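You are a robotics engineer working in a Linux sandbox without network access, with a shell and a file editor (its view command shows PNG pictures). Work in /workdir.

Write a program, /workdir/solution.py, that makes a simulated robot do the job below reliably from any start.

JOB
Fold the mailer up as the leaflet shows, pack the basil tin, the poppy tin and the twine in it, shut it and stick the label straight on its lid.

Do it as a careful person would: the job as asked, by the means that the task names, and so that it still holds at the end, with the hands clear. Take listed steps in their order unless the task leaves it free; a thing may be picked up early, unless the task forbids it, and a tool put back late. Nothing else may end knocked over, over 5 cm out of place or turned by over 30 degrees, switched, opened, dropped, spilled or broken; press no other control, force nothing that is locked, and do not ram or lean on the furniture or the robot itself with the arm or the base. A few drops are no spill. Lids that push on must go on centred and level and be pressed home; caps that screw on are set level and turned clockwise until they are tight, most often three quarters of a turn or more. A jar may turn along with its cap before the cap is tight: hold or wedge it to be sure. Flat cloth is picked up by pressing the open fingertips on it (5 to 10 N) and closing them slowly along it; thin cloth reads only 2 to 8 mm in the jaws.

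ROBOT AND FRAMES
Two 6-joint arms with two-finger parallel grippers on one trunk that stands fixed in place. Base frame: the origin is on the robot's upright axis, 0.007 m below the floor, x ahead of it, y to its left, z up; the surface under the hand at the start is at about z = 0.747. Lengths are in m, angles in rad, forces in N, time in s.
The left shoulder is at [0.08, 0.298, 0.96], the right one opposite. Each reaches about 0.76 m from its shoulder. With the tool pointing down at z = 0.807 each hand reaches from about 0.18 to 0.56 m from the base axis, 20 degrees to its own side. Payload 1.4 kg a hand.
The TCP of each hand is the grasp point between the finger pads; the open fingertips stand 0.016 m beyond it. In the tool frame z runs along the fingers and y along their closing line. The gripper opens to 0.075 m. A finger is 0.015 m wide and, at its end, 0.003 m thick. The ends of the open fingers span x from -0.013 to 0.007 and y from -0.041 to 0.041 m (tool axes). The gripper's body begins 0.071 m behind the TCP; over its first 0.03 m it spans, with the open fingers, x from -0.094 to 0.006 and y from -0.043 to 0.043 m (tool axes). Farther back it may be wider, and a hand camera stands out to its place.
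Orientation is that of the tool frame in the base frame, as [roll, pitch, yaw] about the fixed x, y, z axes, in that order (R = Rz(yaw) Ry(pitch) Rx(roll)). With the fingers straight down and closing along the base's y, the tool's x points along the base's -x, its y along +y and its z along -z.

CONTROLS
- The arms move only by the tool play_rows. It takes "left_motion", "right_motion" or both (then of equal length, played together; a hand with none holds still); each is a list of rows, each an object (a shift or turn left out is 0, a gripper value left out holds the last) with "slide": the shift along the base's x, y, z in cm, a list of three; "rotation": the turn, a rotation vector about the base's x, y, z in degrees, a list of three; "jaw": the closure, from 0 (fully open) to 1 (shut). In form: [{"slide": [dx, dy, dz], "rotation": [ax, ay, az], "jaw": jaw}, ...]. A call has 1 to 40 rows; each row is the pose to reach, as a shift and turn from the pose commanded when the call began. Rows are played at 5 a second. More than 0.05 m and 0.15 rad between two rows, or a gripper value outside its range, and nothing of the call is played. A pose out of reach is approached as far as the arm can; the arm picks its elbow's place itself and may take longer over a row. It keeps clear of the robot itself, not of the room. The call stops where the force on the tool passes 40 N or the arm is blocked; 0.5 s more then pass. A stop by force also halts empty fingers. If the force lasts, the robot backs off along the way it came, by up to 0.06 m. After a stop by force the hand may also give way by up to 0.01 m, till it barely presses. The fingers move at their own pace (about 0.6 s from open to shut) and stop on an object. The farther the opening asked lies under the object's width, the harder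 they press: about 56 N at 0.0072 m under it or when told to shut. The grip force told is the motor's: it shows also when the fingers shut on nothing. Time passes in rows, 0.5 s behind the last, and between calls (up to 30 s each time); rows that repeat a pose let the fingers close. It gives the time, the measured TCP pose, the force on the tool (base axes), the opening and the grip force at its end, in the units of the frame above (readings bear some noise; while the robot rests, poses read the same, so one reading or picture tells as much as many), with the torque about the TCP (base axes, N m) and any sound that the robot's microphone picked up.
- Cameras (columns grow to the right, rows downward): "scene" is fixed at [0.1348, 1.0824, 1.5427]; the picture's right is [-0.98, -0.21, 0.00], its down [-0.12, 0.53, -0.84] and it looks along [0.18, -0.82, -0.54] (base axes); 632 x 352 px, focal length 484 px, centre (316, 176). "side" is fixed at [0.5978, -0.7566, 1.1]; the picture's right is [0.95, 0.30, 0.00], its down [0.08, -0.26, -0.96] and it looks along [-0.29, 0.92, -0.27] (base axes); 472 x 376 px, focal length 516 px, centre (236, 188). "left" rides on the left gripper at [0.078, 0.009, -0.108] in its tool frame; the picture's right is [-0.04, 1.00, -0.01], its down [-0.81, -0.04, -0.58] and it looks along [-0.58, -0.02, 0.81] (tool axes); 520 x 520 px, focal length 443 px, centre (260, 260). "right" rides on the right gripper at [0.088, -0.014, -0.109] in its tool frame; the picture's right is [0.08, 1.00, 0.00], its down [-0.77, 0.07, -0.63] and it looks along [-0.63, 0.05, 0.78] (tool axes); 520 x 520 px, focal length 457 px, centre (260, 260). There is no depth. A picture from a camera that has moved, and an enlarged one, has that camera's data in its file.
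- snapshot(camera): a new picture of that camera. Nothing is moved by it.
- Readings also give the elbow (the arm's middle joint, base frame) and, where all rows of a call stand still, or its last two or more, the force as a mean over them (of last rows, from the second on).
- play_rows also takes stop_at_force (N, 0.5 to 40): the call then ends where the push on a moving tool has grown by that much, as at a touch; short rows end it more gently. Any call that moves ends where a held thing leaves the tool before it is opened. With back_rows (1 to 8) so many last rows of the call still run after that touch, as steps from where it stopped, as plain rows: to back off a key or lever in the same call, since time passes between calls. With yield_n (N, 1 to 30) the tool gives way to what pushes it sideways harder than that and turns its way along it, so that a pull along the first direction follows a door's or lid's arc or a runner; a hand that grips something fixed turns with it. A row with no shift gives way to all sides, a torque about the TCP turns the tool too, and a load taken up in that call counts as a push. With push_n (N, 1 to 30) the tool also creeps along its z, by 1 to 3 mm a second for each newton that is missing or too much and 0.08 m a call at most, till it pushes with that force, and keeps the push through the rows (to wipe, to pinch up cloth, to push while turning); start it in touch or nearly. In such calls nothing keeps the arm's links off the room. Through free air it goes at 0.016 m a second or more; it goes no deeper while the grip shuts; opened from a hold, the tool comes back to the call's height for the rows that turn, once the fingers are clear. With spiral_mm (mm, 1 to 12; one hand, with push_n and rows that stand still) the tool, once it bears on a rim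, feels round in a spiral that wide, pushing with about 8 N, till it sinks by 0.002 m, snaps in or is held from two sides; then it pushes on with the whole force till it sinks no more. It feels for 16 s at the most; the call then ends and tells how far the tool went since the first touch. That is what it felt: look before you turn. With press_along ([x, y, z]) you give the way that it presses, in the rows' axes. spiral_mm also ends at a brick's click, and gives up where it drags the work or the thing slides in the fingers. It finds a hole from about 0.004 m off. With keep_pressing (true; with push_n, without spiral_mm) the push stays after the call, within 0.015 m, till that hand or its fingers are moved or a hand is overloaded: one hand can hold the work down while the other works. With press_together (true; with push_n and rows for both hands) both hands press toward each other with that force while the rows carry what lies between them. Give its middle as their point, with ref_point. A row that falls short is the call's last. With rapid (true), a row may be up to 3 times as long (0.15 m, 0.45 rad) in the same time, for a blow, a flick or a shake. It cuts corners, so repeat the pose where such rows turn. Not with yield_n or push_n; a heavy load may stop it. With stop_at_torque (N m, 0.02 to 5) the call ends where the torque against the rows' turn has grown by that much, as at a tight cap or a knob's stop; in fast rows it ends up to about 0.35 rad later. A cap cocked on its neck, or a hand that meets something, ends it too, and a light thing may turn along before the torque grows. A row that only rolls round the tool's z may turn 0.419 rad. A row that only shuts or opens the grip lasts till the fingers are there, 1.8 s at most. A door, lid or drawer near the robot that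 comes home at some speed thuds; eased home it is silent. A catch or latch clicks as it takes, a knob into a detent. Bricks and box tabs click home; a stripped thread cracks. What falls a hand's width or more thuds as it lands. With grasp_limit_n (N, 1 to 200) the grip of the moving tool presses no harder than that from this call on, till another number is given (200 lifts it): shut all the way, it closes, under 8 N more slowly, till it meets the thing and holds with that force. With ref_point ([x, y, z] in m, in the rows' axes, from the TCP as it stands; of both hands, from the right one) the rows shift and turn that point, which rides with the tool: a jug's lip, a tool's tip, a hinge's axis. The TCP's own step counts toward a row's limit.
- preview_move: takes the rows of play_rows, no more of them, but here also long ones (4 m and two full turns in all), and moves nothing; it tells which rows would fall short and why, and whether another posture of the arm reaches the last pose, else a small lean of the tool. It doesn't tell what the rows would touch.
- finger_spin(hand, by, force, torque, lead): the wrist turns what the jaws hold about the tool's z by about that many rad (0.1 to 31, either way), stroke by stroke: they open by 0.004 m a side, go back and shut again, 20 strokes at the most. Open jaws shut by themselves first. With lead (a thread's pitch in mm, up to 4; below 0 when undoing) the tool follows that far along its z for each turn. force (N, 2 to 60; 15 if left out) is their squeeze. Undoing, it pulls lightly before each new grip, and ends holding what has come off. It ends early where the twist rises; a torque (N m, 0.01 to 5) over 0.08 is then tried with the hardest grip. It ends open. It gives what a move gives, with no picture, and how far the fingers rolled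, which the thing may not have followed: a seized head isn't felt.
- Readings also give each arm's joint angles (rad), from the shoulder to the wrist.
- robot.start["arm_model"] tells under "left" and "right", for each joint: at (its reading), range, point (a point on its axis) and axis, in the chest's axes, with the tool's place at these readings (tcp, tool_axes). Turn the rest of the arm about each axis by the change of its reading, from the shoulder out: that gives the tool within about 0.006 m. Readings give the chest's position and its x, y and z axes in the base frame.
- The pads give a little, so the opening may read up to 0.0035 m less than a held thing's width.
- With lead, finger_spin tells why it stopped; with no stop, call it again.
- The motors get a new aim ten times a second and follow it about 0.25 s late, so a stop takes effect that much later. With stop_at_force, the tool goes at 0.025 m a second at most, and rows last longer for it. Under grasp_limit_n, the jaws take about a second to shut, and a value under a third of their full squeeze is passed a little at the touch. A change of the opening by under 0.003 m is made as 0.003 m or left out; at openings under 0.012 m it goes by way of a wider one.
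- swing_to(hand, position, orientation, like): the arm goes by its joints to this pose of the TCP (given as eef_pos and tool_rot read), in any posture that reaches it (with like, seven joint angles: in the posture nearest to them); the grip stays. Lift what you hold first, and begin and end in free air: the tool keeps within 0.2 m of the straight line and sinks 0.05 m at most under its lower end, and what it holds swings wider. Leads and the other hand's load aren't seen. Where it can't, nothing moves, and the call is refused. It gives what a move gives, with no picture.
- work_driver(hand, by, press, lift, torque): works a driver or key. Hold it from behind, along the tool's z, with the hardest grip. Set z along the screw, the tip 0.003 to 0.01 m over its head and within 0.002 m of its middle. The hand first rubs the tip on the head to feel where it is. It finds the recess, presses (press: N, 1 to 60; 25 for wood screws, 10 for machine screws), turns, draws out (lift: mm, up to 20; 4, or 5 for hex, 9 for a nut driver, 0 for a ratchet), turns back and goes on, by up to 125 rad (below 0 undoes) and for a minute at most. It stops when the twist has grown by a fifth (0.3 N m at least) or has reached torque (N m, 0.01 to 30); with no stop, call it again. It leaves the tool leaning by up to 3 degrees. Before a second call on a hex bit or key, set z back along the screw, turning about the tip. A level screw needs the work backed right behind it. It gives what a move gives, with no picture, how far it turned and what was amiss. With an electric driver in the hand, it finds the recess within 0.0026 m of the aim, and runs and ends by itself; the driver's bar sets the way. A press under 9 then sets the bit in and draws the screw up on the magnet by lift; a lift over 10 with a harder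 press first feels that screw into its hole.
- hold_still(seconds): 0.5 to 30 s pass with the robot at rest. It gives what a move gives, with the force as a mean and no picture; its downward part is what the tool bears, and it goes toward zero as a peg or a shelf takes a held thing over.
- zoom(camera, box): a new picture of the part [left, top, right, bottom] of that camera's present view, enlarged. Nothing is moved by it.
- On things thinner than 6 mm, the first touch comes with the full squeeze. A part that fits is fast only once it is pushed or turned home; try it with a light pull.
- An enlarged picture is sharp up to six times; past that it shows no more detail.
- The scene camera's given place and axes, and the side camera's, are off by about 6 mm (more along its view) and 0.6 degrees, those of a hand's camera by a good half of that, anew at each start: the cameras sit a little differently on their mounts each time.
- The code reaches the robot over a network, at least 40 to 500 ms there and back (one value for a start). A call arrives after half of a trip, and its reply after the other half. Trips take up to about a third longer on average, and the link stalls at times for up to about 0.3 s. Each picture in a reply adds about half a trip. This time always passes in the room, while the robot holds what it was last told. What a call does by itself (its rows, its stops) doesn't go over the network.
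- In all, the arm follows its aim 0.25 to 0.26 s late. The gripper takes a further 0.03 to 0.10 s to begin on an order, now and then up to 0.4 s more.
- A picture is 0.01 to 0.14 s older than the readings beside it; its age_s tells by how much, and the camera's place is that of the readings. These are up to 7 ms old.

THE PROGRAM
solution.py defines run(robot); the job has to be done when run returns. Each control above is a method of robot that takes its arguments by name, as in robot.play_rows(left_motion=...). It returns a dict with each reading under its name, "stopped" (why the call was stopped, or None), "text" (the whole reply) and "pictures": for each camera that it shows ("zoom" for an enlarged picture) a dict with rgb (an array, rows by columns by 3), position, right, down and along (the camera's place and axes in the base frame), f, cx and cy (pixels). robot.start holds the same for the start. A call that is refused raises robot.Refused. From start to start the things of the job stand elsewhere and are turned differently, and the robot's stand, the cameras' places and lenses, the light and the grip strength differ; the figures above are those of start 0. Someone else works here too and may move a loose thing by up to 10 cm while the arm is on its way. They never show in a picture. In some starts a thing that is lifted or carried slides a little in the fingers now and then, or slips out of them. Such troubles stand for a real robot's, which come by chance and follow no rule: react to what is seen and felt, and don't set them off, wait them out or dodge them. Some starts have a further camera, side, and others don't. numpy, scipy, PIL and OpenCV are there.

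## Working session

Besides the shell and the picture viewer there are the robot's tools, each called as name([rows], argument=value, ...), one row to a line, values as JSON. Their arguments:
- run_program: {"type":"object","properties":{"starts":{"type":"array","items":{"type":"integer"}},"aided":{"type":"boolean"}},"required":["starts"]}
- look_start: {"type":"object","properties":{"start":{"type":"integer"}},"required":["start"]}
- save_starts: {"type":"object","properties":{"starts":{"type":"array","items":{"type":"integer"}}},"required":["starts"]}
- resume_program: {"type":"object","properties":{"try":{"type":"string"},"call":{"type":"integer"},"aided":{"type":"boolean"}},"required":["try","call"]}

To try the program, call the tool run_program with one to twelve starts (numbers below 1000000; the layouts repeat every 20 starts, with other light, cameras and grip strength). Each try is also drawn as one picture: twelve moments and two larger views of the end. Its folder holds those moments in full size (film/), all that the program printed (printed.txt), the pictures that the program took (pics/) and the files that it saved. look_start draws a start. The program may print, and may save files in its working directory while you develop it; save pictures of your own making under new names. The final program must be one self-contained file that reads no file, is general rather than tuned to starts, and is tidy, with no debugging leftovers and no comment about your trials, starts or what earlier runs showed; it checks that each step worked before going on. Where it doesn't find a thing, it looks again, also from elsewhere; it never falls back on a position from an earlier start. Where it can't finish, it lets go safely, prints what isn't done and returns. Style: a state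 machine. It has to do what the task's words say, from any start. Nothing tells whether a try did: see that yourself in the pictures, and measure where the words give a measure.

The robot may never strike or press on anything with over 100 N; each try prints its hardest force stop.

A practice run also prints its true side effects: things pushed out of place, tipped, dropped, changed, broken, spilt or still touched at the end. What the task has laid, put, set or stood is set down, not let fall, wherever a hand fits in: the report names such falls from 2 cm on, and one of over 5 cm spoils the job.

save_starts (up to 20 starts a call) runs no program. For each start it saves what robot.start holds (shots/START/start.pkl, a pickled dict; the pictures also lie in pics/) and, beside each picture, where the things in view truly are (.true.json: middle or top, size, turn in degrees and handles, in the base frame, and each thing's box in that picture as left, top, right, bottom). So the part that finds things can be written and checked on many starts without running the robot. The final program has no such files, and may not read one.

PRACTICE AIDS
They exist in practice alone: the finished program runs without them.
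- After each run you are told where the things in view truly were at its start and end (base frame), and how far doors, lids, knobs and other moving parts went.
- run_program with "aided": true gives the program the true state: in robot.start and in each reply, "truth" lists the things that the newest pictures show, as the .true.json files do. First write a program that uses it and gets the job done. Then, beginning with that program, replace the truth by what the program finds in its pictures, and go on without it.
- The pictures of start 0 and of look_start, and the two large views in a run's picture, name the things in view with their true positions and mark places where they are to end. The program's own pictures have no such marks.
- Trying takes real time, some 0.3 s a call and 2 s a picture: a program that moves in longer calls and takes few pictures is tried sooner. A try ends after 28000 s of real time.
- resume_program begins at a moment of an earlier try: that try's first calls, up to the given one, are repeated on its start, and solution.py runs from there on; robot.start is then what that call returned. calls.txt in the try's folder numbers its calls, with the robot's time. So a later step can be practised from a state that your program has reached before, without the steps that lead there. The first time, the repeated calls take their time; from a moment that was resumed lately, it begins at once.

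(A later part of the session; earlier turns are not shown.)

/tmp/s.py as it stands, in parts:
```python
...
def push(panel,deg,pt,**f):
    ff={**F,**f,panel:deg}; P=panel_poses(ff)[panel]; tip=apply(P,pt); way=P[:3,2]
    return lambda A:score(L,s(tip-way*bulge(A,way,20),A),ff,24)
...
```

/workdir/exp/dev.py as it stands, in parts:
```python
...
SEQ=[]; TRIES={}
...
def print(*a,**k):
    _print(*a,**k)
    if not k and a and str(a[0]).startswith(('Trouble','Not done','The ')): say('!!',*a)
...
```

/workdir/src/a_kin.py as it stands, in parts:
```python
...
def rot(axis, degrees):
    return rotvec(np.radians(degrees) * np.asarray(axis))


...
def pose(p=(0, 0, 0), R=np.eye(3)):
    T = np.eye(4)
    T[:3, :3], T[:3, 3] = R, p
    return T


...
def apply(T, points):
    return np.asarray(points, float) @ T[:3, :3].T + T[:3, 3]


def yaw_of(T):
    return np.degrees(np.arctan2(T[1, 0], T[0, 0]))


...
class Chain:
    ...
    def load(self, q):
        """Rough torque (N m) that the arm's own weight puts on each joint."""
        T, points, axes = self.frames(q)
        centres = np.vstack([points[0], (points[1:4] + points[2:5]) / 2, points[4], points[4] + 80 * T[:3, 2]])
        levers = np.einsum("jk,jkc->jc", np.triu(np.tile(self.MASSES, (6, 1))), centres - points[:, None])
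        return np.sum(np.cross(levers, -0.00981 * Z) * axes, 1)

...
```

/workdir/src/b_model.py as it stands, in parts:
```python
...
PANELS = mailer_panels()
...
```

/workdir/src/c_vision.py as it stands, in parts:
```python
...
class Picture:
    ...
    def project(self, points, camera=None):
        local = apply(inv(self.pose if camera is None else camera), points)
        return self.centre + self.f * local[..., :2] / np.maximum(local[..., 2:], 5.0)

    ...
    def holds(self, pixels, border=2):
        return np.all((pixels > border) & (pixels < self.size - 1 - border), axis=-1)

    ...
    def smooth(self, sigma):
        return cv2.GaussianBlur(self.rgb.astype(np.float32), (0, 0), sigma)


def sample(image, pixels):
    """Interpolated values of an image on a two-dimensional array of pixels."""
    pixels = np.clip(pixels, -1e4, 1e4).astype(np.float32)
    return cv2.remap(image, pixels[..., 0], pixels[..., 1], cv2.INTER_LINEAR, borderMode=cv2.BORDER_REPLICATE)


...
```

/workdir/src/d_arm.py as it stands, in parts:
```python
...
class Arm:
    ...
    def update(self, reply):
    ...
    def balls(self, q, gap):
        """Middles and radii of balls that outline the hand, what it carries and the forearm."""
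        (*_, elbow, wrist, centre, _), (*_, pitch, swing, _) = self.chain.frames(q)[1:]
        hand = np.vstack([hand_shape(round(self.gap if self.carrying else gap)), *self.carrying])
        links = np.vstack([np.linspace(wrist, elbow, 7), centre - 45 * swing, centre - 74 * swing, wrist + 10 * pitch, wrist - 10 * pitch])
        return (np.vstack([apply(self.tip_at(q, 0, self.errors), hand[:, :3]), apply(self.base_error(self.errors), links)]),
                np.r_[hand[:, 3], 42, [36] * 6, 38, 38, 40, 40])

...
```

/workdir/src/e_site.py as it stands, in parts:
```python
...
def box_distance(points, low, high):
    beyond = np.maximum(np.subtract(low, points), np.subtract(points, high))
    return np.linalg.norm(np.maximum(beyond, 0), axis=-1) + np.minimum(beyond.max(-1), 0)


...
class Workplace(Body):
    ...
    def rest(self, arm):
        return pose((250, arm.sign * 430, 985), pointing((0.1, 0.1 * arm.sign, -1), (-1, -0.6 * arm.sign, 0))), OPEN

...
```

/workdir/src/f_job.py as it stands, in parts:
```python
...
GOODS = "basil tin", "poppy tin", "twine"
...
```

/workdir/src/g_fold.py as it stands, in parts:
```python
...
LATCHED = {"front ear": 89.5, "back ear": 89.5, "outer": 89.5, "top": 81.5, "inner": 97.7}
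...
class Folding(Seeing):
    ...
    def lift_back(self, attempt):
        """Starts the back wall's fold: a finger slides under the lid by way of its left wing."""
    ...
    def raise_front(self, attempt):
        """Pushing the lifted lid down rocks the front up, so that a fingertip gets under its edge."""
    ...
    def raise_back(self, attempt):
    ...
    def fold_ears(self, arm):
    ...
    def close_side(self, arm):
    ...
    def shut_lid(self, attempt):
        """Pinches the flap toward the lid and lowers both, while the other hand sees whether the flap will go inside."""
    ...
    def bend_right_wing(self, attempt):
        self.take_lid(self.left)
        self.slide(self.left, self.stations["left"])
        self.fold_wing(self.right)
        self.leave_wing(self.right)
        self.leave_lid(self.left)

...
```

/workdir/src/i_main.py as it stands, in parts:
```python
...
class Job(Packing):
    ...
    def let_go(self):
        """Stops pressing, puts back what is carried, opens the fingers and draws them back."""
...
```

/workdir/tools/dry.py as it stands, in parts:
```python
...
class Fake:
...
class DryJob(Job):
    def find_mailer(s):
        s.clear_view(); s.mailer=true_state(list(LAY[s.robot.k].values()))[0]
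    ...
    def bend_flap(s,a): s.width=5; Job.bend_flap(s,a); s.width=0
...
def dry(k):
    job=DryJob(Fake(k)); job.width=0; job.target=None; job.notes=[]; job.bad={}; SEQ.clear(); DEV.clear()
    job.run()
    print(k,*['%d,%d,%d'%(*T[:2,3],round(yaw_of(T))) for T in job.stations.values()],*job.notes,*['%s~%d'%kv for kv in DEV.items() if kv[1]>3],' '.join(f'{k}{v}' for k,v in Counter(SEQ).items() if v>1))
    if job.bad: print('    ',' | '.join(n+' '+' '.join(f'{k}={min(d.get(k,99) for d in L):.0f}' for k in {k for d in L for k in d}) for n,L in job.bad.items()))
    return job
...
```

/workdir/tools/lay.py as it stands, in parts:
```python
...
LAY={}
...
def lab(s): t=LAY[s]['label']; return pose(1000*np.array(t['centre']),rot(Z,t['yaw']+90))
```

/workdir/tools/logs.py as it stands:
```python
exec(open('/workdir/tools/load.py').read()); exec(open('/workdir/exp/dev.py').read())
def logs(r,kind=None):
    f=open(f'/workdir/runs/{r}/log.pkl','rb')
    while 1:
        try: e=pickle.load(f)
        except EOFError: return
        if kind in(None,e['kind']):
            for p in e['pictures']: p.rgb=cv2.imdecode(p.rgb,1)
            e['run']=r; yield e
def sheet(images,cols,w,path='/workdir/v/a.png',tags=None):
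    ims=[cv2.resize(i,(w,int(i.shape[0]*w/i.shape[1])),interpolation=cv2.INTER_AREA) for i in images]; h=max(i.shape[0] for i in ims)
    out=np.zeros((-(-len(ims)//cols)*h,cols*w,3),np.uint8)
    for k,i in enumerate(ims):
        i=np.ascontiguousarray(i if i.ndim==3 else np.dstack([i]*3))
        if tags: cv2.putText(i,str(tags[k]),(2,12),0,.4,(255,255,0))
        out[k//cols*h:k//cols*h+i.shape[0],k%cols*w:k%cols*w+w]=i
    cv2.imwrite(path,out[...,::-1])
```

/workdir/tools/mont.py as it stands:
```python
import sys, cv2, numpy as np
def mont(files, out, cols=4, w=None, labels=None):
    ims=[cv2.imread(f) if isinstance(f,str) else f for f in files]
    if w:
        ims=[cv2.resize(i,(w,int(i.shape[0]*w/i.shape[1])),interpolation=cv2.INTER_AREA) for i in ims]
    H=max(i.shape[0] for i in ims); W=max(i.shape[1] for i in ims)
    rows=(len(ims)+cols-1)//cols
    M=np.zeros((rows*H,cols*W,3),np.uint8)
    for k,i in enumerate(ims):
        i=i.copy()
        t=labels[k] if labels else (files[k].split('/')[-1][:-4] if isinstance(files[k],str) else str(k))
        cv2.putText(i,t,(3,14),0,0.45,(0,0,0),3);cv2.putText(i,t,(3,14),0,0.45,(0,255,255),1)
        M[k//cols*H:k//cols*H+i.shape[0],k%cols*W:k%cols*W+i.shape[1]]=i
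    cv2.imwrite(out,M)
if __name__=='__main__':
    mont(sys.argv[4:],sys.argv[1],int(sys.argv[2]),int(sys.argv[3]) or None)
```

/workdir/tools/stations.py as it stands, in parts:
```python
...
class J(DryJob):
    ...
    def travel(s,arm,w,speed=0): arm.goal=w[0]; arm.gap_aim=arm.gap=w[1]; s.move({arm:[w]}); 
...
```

```bash
cd /workdir && for s in 0 1 2 3 6 7 8 9 16 18 19; do echo "== $s"; sed -n '/^LIFT #0/,/^FRONT #0/p' runs/074_start$s/trace.txt | grep -v "hold \[\|^LIFT\|^FRONT" | sed 's/(the readings are.*//; s/| err.*//; s/; the commanded.*//; s/^ *//' | cut -c1-150 | tr '\n' '|'; echo; done
```

```text
== 0
pry z 2.6 edge 2.5|left wing 15:2.0/-0 28:2.0/5 42:2.9/1|fit [193] 1.00 moved -0 0 -0.7 LW=14 |under [-4. -3. -3.]|back 25:2.1/8 50:3.8/2 78:4.1/-8 35:0.0/2|fit [211] 1.00 moved 1 -2 -1.0 B=32 |
== 1
pry z 1.3 edge 8.7|left wing 15:2.0/-20 28:1.0/-18 42:1.0/-15|fit [215] 1.00 moved -6 1 -10.4  |pry z 1.1 edge 38.3|left wing 15:2.0/-21 28:1.0/-20 42:1.0/-18|fit [232] 1.00 moved -18 -18 -8.8  |pry z 1.2 edge 2.1|left wing 15:2.0/0 28:2.1/1 42:2.2/3|fit [249] 1.00 moved -0 -0 -0.2 LW=14 |under [-8. -7. -3.]|back 25:2.1/3 50:2.6/-1 78:2.4/-3 35:0.0/2|fit [268] 0.99 moved 1 -2 -0.8 B=30 |
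== 2
pry z 1.8 edge 0.5|left wing 15:2.0/3 28:2.6/4 42:3.0/-1|fit [210] 1.00 moved 0 1 0.0 LW=18 |under [-7. -7. -2.]|back 25:2.1/9 50:3.9/0 78:3.9/-6 35:0.0/4|fit [228] 1.00 moved -0 0 -0.1 B=32 |
== 3
pry z 2.0 edge 1.7|left wing 15:2.0/-3 28:1.4/2 42:1.8/-48|fit [239] 1.00 moved 4 4 -3.7  |pry z 2.1 edge 3.9|left wing 15:2.0/-10 28:1.0/-4 42:1.0/-19|fit [256] 1.00 moved 6 6 -5.7 LW=33 |under [-9. -8. -3.]|back 25:2.1/1 50:2.3/0 78:2.4/-2 35:0.0/-0|fit [274] 1.00 moved 1 -2 -0.9 B=31 |
== 6
pry z 1.9 edge 1.9|left wing 15:2.0/3 28:2.8/0 42:2.9/0|fit [189] 1.00 moved 1 0 0.1 LW=17 |under [-2. -6. -2.]|back 25:2.1/7 50:3.5/-3 78:2.8/-5 35:0.0/0|fit [208] 0.99 moved 1 -2 -0.9 B=31 |
== 7
pry z -0.2 edge 1.3|left wing 15:2.0/-3 28:1.5/1 42:1.7/1|fit [227] 1.00 moved 3 3 -2.7 LW=14 |under [-5. -3. -0.]|back 25:2.1/10 50:4.0/1 78:4.1/-7 35:0.0/1|fit [245] 0.99 moved 1 -1 -0.8 B=34 |
== 8
pry z 0.6 edge 1.9|left wing 15:2.0/0 28:2.0/4 42:2.9/0|fit [197] 1.00 moved 0 -1 -0.0 LW=15 |under [-3. -8. -2.]|back 25:2.1/7 50:3.5/2 78:4.1/-9 35:0.0/0|fit [215] 0.99 moved 1 -2 -0.7 B=32 |
== 9
pry z 1.2 edge 8.5|left wing 15:2.0/-6 28:1.0/1 42:1.2/-18|fit [197] 1.00 moved -5 -3 -5.9  |pry z 1.1 edge 2.1|left wing 15:2.0/3 28:2.9/-0 42:2.8/2|fit [214] 1.00 moved -0 -0 0.0 LW=15 |[220] ['the left forearm leant on something, up to 22 N', 'stopped in row 7 (left hand): the arm was blocked|!! Trouble in lifting the lid off the table: a move ended early: stopped in row 7 (left hand): the arm was blocked|fit [231] 1.00 moved -1 0 -0.0  |under [-2. -7.  1.]|back 25:2.1/6 50:3.3/-2 78:2.8/-5 35:0.0/0|fit [249] 0.98 moved 0 -1 -0.4 B=30 |
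== 16
pry z 1.3 edge 6.0|left wing 15:2.0/-16 28:1.0/-20 42:1.0/-15|fit [139] 1.00 moved -3 1 -8.3  |pry z 1.6 edge 7.7|left wing 15:2.0/-2 28:1.6/3 42:2.3/3|fit [156] 1.00 moved -0 0 -1.8 LW=14 |[162] ['the left forearm leant on something, up to 7 N']|[163] ['the left forearm leant on something, up to 5 N']|under [ -2. -14.  -1.]|back 25:2.1/11 50:4.1/-1 78:4.0/-7 35:0.0/-0|fit [175] 1.00 moved 2 -2 -1.4 B=33 |
== 18
pry z 1.7 edge 0.7|left wing 15:2.0/3 28:2.7/2 42:3.0/-2|fit [213] 1.00 moved 0 -0 -0.1 LW=17 |under [-5. -7. -3.]|back 25:2.1/8 50:3.7/1 78:4.0/-7 35:0.0/1|fit [231] 1.00 moved 0 0 0.0 B=30 |
== 19
pry z 1.3 edge 1.2|left wing 15:2.0/-21 28:1.0/-22 42:1.0/-20|fit [233] 1.00 moved 2 3 -3.1  |pry z 1.1 edge 1.8|left wing 15:2.0/-6 28:1.0/2 42:1.3/5|fit [250] 1.00 moved 3 4 -4.2 LW=8 |pry z 1.3 edge 3.3|left wing 15:2.0/-4 28:1.2/1 42:1.4/-1|fit [267] 1.00 moved 1 0 -0.5 LW=21 |under [-5. -6. -2.]|back 25:2.1/7 50:3.5/1 78:3.7/-8 35:0.0/0|fit [285] 1.00 moved -0 -3 -0.4 B=33 |
```

```bash
cd /workdir && ./dryall; cat tools/lay.py; python3 - <<'E'
exec(open('/workdir/tools/logs.py').read()); exec(open('/workdir/tools/lay.py').read())
for k in range(20):
    L=LAY[k]; print(k,*[f"{n[:7]}{(1000*np.array(t['centre'][:2])).round().astype(int)}{t['yaw']:.0f}" for n,t in L.items() if not n.startswith('mailer ') and n not in GOODS and n!='label'])
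print({n:(t['size'],t.get('foot_top_z')) for k in range(20) for n,t in LAY[k].items() if not n.startswith('mailer')})
E
```

```text
The label lies 0 mm and 0 degrees from its place.
0 332,15,0 400,40,0 396,55,-6 b[525 370] t[420 400] BACKl~5 FLAPr~4 SHUTr~3 CLEAR2 LIFT2
1 355,15,0 400,90,0 396,95,-12 b[525 400] p[420 430] BACKl~9 LEFT_EARSl~11 LEFT_SIDEr~6 FLAPr~6 SHUTr~5 CLEAR2 LIFT2
2 341,-10,0 400,5,0 396,115,0 p[525 430] t[420 460] b[490 520] BACKl~3 FLAPr~4 SHUTr~4 CLEAR3 LIFT2
3 355,-15,0 400,-15,0 396,-15,0 b[455 310] p[560 310] t[350 340] FLAPr~4 SHUTr~3 CLEAR3 LIFT2
4 332,20,0 400,20,0 396,20,0 b[525 340] BACKl~4 FLAPr~4 SHUTr~3 LIFT2
5 346,-15,0 400,-15,0 396,15,-6 b[455 340] p[350 340] FLAPr~3 SHUTr~3 CLEAR2 LIFT2
6 347,80,0 400,85,0 396,85,0 t[420 430] BACKl~9 LEFT_EARSl~10 LEFT_SIDEr~6 FLAPr~7 SHUTr~6 LIFT2
7 332,-15,0 400,-15,0 396,-15,0 b[455 310] p[560 310] t[350 340] FLAPr~4 SHUTr~4 CLEAR3 LIFT2
8 332,35,0 400,50,0 396,130,-15 b[560 430] p[455 460] t[350 460] BACKl~6 LEFT_EARSl~3 RIGHT_SIDEl~4 FLAPr~3 SHUTr~3 CLEAR3 LIFT2
9 332,40,0 400,130,0 396,130,-15 b[455 460] p[560 460] BACKl~13 LEFT_EARSl~19 LEFT_SIDEr~9 RIGHT_SIDEl~5 FLAPr~9 FLAPl~3 SHUTr~9 CLEAR2 LIFT2
10 355,15,0 400,35,0 396,45,-12 t[455 370] p[560 340] b[350 370] BACKl~5 CLEAR2 LIFT2 BASIL2
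11 339,-15,0 400,-15,0 396,-15,0 p[455 310] b[560 310] t[455 310] FLAPr~4 SHUTr~4 CLEAR2 LIFT2 TWINE2
12 332,-15,0 400,25,0 396,70,-6 b[560 370] p[455 400] t[525 340] BACKl~4 FLAPr~3 SHUTr~3 CLEAR2 LIFT2 TWINE2
13 332,-15,0 400,-15,0 396,-15,0 b[455 310] t[350 340] FLAPr~4 SHUTr~4 CLEAR2 LIFT2
14 355,20,0 400,20,0 396,80,-3 b[490 400] p[385 430] t[560 460] BACKl~4 CLEAR3 LIFT2
15 332,50,0 400,50,0 396,100,-15 t[560 400] p[455 430] BACKl~6 LEFT_EARSl~3 RIGHT_SIDEl~3 FLAPr~3 CLEAR2 LIFT2
16 332,85,0 400,100,-9 396,130,-15 b[560 430] p[455 460] BACKl~19 LEFT_EARSl~22 RIGHT_SIDEl~5 WINGl~5 FLAPl~8 CLEAR2 LIFT2
     RIGHT_EARS/fold_ears r:feeder=-0
17 355,-10,0 400,-10,0 396,45,-3 b[525 370] p[350 370] t[455 430] FLAPr~4 SHUTr~4 CLEAR3 LIFT2
18 335,-5,0 400,-5,0 396,-5,-3 p[525 310] t[420 340] b[490 400] BACKl~3 FLAPr~4 SHUTr~4 CLEAR3 LIFT2
     RIGHT_SIDE/travel r:feeder=-1 | RIGHT_SIDE/stand_side r:feeder=-0
19 332,-15,0 400,-15,0 396,30,0 p[525 340] b[420 370] t[490 430] FLAPr~4 SHUTr~3 CLEAR3 LIFT2
import json,glob
LAY={}
for s in range(20):
    o={}
    for f in glob.glob(f'/workdir/shots/{s}/pics/*.true.json'):
        for t in json.load(open(f))['things']: o[t['name']]=t
    LAY[s]=o
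def lab(s): t=LAY[s]['label']; return pose(1000*np.array(t['centre']),rot(Z,t['yaw']+90))
0 mailer[306  13]-95
1 mailer[393  17]-107
2 mailer[374 -75]-109 label f[ 475 -334]-97
3 mailer[ 465 -160]-87
4 mailer[316  78]-110
5 mailer[347 -16]-98
6 mailer[388 162]-86
7 mailer[ 330 -185]-111
8 mailer[330  18]-101
9 mailer[257 149]-94
10 mailer[388  16]-75
11 mailer[361 -58]-74
12 mailer[280 -38]-94
13 mailer[ 290 -156]-113
14 mailer[384  48]-81
15 mailer[300  15]-69
16 mailer[346 180]-94
17 mailer[401 -10]-109
18 mailer[336  -6]-105
19 mailer[303 -35]-81
{'basil tin': ([0.047, 0.047, 0.017], [0.743, 0.76]), 'poppy tin': ([0.047, 0.047, 0.017], [0.743, 0.76]), 'twine': ([0.043, 0.043, 0.02], [0.743, 0.763]), 'label': ([0.06, 0.085, 0.0], [0.817, 0.819]), 'label feeder': ([0.12, 0.118, 0.075], [0.749, 0.824])}
```

```bash
cd /workdir && python3 - <<'E'
exec(open('/workdir/tools/logs.py').read()); exec(open('/workdir/tools/lay.py').read())
print(*[f"{k}:{lab(k)[:2,3].round().astype(int)}{yaw_of(lab(k)):.0f}" for k in range(20)])
E
ls runs/074_start16/film; ls runs/074_start16/pics | sed -n '100,130p' | grep png | tr '\n' ' '; ls runs/074_start9/film;  python3 tools/mont.py v/a.png 3 520 shots/16/pics/*scene.png shots/9/pics/*scene.png shots/8/pics/*scene.png $(ls runs/074_start16/film/* | sed -n '5,7p')
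```

```text
0:[ 506 -265]-1 1:[ 474 -239]-19 2:[ 435 -329]-7 3:[ 678 -401]3 4:[ 594 -246]-25 5:[ 518 -299]-28 6:[636 -93]6 7:[ 463 -467]20 8:[ 423 -281]-22 9:[ 492 -186]-11 10:[ 481 -292]24 11:[ 569 -436]21 12:[ 513 -249]-24 13:[ 545 -482]-5 14:[ 534 -232]19 15:[ 516 -175]-12 16:[ 477 -143]-16 17:[ 535 -274]27 18:[ 520 -342]-1 19:[ 311 -448]25
00_0s.png
01_19s.png
02_61s.png
03_88s.png
04_134s.png
05_170s.png
06_249s.png
07_317s.png
08_446s.png
09_563s.png
10_734s.png
11_800s.png
219_left.png 220_right.png 234_right.png 235_left.png 255_left.png 256_right.png 268_left.png 269_right.png 290_left.png 291_right.png 301_left.png 302_right.png 329_left.png 330_right.png 334_left.png 335_right.png 00_0s.png
01_47s.png
02_84s.png
03_144s.png
04_226s.png
05_325s.png
06_507s.png
07_665s.png
08_820s.png
09_1015s.png
10_1196s.png
11_1406s.png
```

View /workdir/v/a.png

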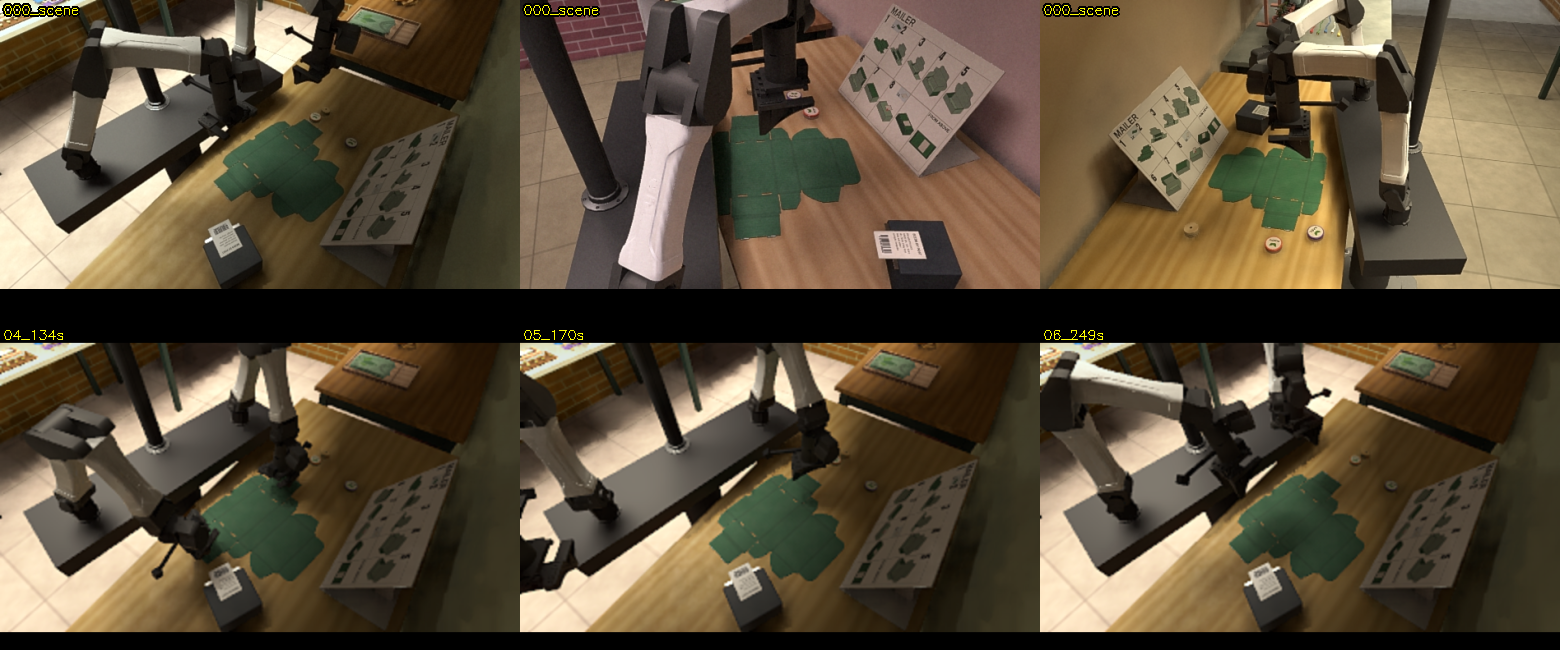

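```bash
cd /workdir && cat > tools/stat.py <<'E'
# explore stations kinematically: python3 tools/stat.py STEPS x,y,yaw ...
__name__='x'
exec(open('/workdir/tools/dry.py').read())
class S(DryJob):
    def survey(s): pass
    def play(s,aims,**k):
        s.heard+='click'*any(a.push[2]<-19 or a.gap_aim==40 for a in aims)
        for step in zip(*aims.values()):
            for arm,(q,gap) in zip(aims,step): arm.q=q; arm.gap_aim=gap; arm.gap=max(gap,s.width); arm.slack=0*q
            if s.mailer is None: continue
            for arm in aims:
                p,r=arm.balls(arm.q,arm.gap); w=s.W.setdefault(SEQ[-1]+arm.side[0],[99,0,99])
                w[0]=min(w[0],(box_distance(p,(-200,-440,0),(156,440,843))-r).min()); w[1]=max(w[1],(p[:,0]+r-.3*(p[:,2]-s.table)).max()); w[2]=min(w[2],(p[:,2]-r)[r>30].min()-s.table)
def one(steps,x,y,yaw):
    j=S(Fake(3)); j.width=0; j.W={}; SEQ[:]=['-']; j.find_mailer(); j.mailer=pose((x,y,j.mailer[2,3]),rot(Z,yaw)); j.stations=dict.fromkeys(('walls','left','right'),j.mailer); DEV.clear(); j.W={}
    for a in j.arms: j.travel(a,j.rest(a))
    pre={'L':{},'F':{'back':30},'B':{'back':30,'front':88},'e':{'back':72,'front':88},'E':{'back':72,'front':88}}
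    for c in steps:
        SEQ.append(c); j.folds.update(pre.get(c,{'back':72,'front':88,**{n:76 for n in PANELS if 'ear' in n}}))
        if c in 'WPH': j.folds.update({f'{s} {p}':v for s in('left','right') for p,v in LATCHED.items()},back=90)
        try:
            {'L':lambda:(j.lift_back(0),j.lift_back(1)),'F':lambda:j.raise_front(0),'B':lambda:j.raise_back(0),'E':lambda:j.fold_ears(j.left),'e':lambda:j.fold_ears(j.right),'S':lambda:j.close_side(j.left),'s':lambda:j.close_side(j.right),'W':lambda:j.bend_right_wing(0),'P':lambda:j.bend_flap(0),'H':lambda:j.shut_lid(0)}[c]()
        except Trouble as e: print('  ',c,e); j.let_go()
    print(f'{x},{y},{yaw}:',*[k+''.join([f' ~{DEV[k]:.0f}'*int(DEV.get(k,0)>4),f' st{w[0]:.0f}'*int(w[0]<25),f' ah{w[1]:.0f}'*int(w[1]>575),f' z{w[2]:.0f}'*int(w[2]<25)])+' |' for k,w in j.W.items() if DEV.get(k,0)>4 or w[0]<25 or w[1]>575 or w[2]<25])
for a in sys.argv[2:]: one(sys.argv[1],*map(int,a.split(',')))
E
mv tools/stat.py tools/stations.py; export OMP_NUM_THREADS=1; (python3 tools/stations.py L 332,-15,0 355,15,0 332,40,0 327,37,-6 332,85,0 329,86,-10 332,85,10 340,130,15; python3 tools/stations.py FBES 400,-15,0 400,25,0 400,25,6 400,90,0 400,90,6 400,90,12 400,90,18 ) > /tmp/a.txt 2>&1 &  (python3 tools/stations.py FBES 400,100,-9 400,130,0 400,130,8 400,130,15 400,130,22 420,130,15 400,170,20 420,170,20 420,170,28) > /tmp/b.txt 2>&1; wait; cat /tmp/a.txt /tmp/b.txt
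```

```text
332,-15,0: Ll ah609 |
355,15,0: Ll ah635 |
332,40,0: Ll ah613 |
327,37,-6: Ll ah639 |
332,85,0: Ll ah613 |
329,86,-10: Ll ~7 ah649 |
332,85,10:
340,130,15:
400,-15,0: Fl ah600 | Bl ah674 | El ah596 |
400,25,0: Fl ah600 | Bl ~6 ah674 | El ah600 |
400,25,6: Fl ah588 | Bl ah652 | Sr ~6 |
400,90,0: Fl ah600 | Bl ~11 ah669 | El ~11 ah589 | Sr ~7 |
400,90,6: Fl ah588 | Bl ~4 ah659 | El ~4 | Sr ~11 |
400,90,12: Fl ah577 | Bl ah628 | Sr ~14 |
400,90,18: Bl ah594 | Sl st18 | Sr ~18 |
400,100,-9: Fl ah611 | Bl ~21 ah672 | El ~22 ah610 | Sl ~5 |
400,130,0: Fl ah600 | Bl ~14 ah662 | El ~19 ah576 | Sr ~11 |
400,130,8: Fl ah584 | Bl ~6 ah651 | El ~10 | Sr ~16 |
400,130,15: Bl ah615 | Sr ~20 |
400,130,22: Bl ah579 | Sl st-1 | Sr ~25 |
420,130,15: Fl ah591 | Bl ah635 | Sr ~24 |
400,170,20: Bl ah589 | El ~5 | Sl st8 | Sr ~28 |
   S the right arm can't reach [545. 155. 957.]
420,170,20: Fl ah580 | Bl ah609 |
   S the right arm can't reach [546. 172. 957.]
420,170,28: Fr ah596 | Bl ah575 | Br ah596 | Er ah595 |
```

```bash
cd /workdir && cat > /tmp/a.py <<'E'
exec(open('/workdir/tools/logs.py').read()); exec(open('/workdir/tools/lay.py').read())
ims=[]
for k in range(20):
    s=pickle.load(open(f'/workdir/shots/{k}/start.pkl','rb')); p=Picture(s['pictures']['scene']); z=1000*LAY[k]['mailer']['centre'][2]-1.5
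    xs=np.arange(1000,200,-4.); ys=np.arange(700,-540,-4.)
    P=np.dstack(np.meshgrid(xs,ys,z,indexing='ij')); u=p.project(P); im=(sample(p.smooth(.3),u)*p.holds(u)[...,None]).astype(np.uint8)
    for x in(600,700): im[(1000-x)//4,::2]=(255,0,0)
    for y in(0,200,400): im[::2,(700-y)//4]=(0,255,255)
    ims.append(im)
sheet(ims,5,310,tags=list(range(20)))
E
python3 /tmp/a.py
```

```text
(no output)
```

View /workdir/v/a.png

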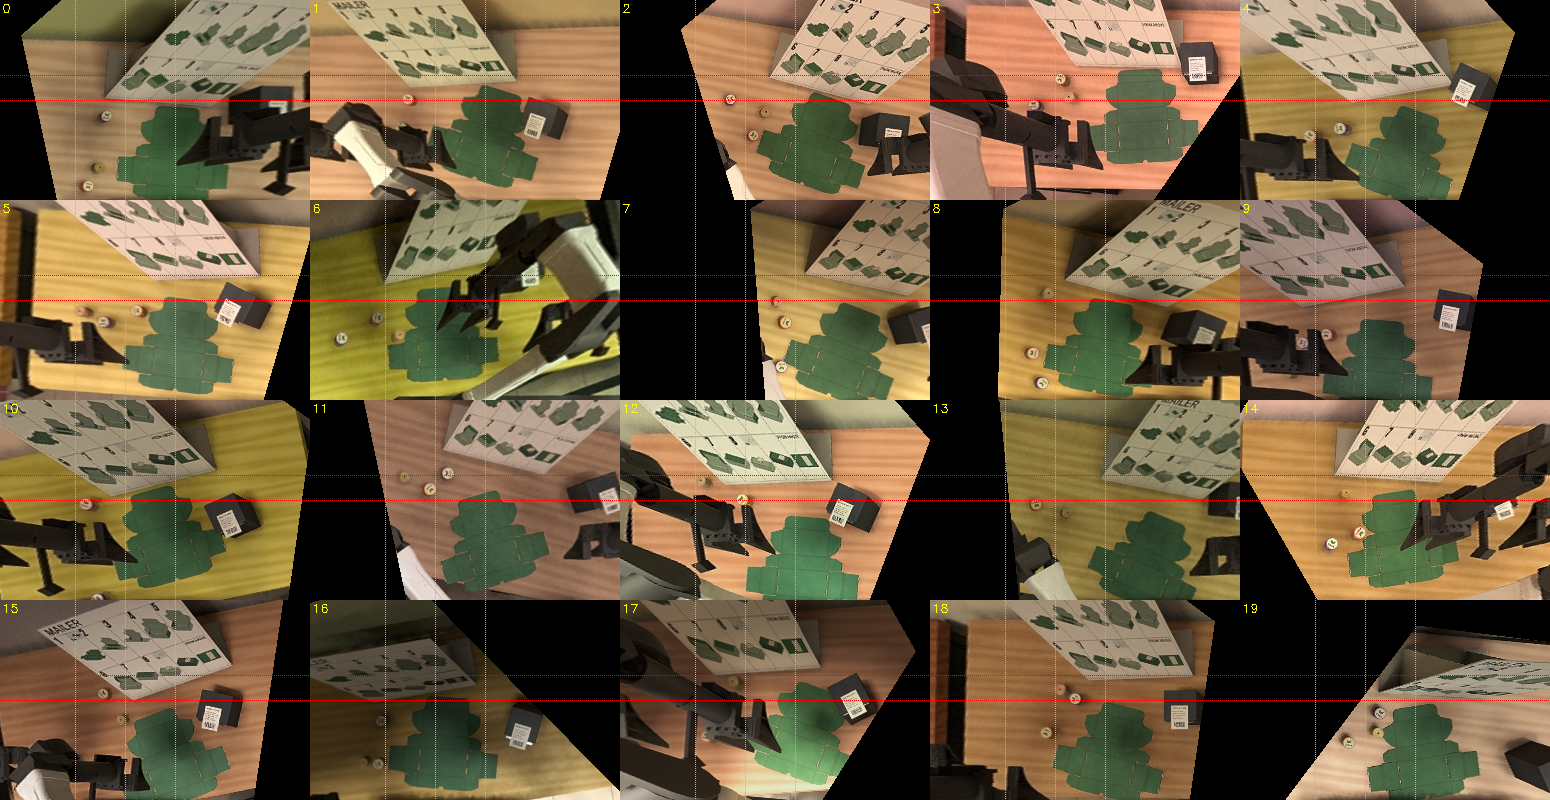

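```bash
cd /workdir && export OMP_NUM_THREADS=1; python3 - <<'E'
exec(open('/workdir/tools/logs.py').read()); exec(open('/workdir/tools/lay.py').read())
for k,c in((9,[(375,3),(483,68),(400,175),(318,95)]),(8,[(58,128),(140,66),(188,133),(134,210)])):
    s=pickle.load(open(f'/workdir/shots/{k}/start.pkl','rb')); p=Picture(s['pictures']['scene']); z=1000*LAY[k]['mailer']['centre'][2]-1.5
    c=np.array(c)*p.size[0]/520
    f=lambda v:(p.project(apply(pose((v[0],v[1],z),rot(Z,v[2])@rot(Y,v[3])),np.array([(0,v[4],v[5]),(0,-v[4],v[5]),(0,-v[4],0),(0,v[4],0)])))-c).ravel()
    r=least_squares(f,[600,100,0,20,210,300]); print(r.x,r.fun)
E
(python3 tools/stations.py FB 380,0,0 370,0,8 370,0,16 350,0,16 350,0,24 370,60,12 350,60,18 370,130,12 350,130,18 330,130,24 ) > /tmp/a.txt 2>&1 &  (python3 tools/stations.py LB 320,-15,0 320,-15,6 300,-15,0 300,40,0 300,40,6 300,90,0 300,90,6 280,90,0 320,130,8 ) > /tmp/b.txt 2>&1; wait; cat /tmp/a.txt /tmp/b.txt
```

```text
[615.  235.9  13.2  29.4 194.1 302.7] [-1.1  1.   0.9 -0.7 -1.   0.2  1.2 -0.5]
[632.8 -39.8 -18.6  32.4 204.5 313.1] [ 1.8  1.2 -2.2 -1.7  2.3  0.9 -1.9 -0.6]
380,0,0: Fl ah580 | Fr st21 | Bl ah665 |
370,0,8: Fr st10 | Bl ah607 |
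370,0,16: Fr st10 |
350,0,16: Fr st-10 | Bl st21 |
350,0,24: Fr st-6 | Bl st8 |
370,60,12: Fr st9 | Bl ah594 |
350,60,18: Fr st-9 | Bl st17 |
370,130,12: Fr st9 | Bl ah601 |
350,130,18: Fr st-9 | Bl st17 |
330,130,24: Fl st25 | Fr st-26 | Bl st2 |
320,-15,0: Ll ah597 | Bl ah602 |
320,-15,6: Bl st14 |
300,-15,0: Ll ah577 | Bl st13 ah582 |
300,40,0: Ll ah581 | Bl st13 ah583 |
300,40,6: Bl st3 |
300,90,0: Ll ah581 | Bl st13 ah583 |
300,90,6: Bl st3 |
280,90,0: Bl st3 |
320,130,8: Bl st10 |
```

```bash
cd /workdir && export OMP_NUM_THREADS=1; sed -i 's/p\[:,0\]+r-.3\*/p[:,0]+1.15*r-.56*/; s/w\[1\]>575/w[1]>555/g' tools/stations.py
(python3 tools/stations.py FBE 400,0,0 385,0,0 385,0,6 380,0,12 380,60,12 380,60,18 380,130,12 380,130,18;  python3 tools/stations.py L 332,0,0 355,0,0 332,80,0 332,0,6 ) > /tmp/a.txt 2>&1 &  (python3 tools/stations.py B 335,-15,0 335,-15,6 335,50,0 335,50,4 335,90,0 335,90,6 335,130,8; python3 tools/stations.py esWPH 400,0,0 396,130,-15 396,130,0 400,60,0 ) > /tmp/b.txt 2>&1; wait; cat /tmp/a.txt /tmp/b.txt
```

```text
400,0,0: Fl ah572 | Bl ~5 ah643 |
385,0,0: Fl ah557 | Bl ah641 |
385,0,6: Bl ah607 |
380,0,12: Fr st19 | Bl ah581 |
380,60,12: Fr st19 | Bl ah581 |
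380,60,18: Fr st21 | Bl ah561 |
380,130,12: Fr st19 | Bl ah584 | El ~6 |
380,130,18: Fr st21 | Bl ah561 |
332,0,0: Ll ah588 |
355,0,0: Ll ah611 |
332,80,0: Ll ah597 |
332,0,6: Ll ah561 |
335,-15,0: Bl ah591 |
335,-15,6:
335,50,0: Bl ah597 |
335,50,4: Bl ah572 |
335,90,0: Bl ah597 |
335,90,6: Bl ah563 |
335,130,8: Bl st21 ah557 |
400,0,0:
396,130,-15: sr st23 | sl ~9 | Wl ~9 | Pl ~16 | Hl ~14 |
396,130,0: Pr ~8 | Hr ~8 |
400,60,0: Pr ~7 | Hr ~8 |
```

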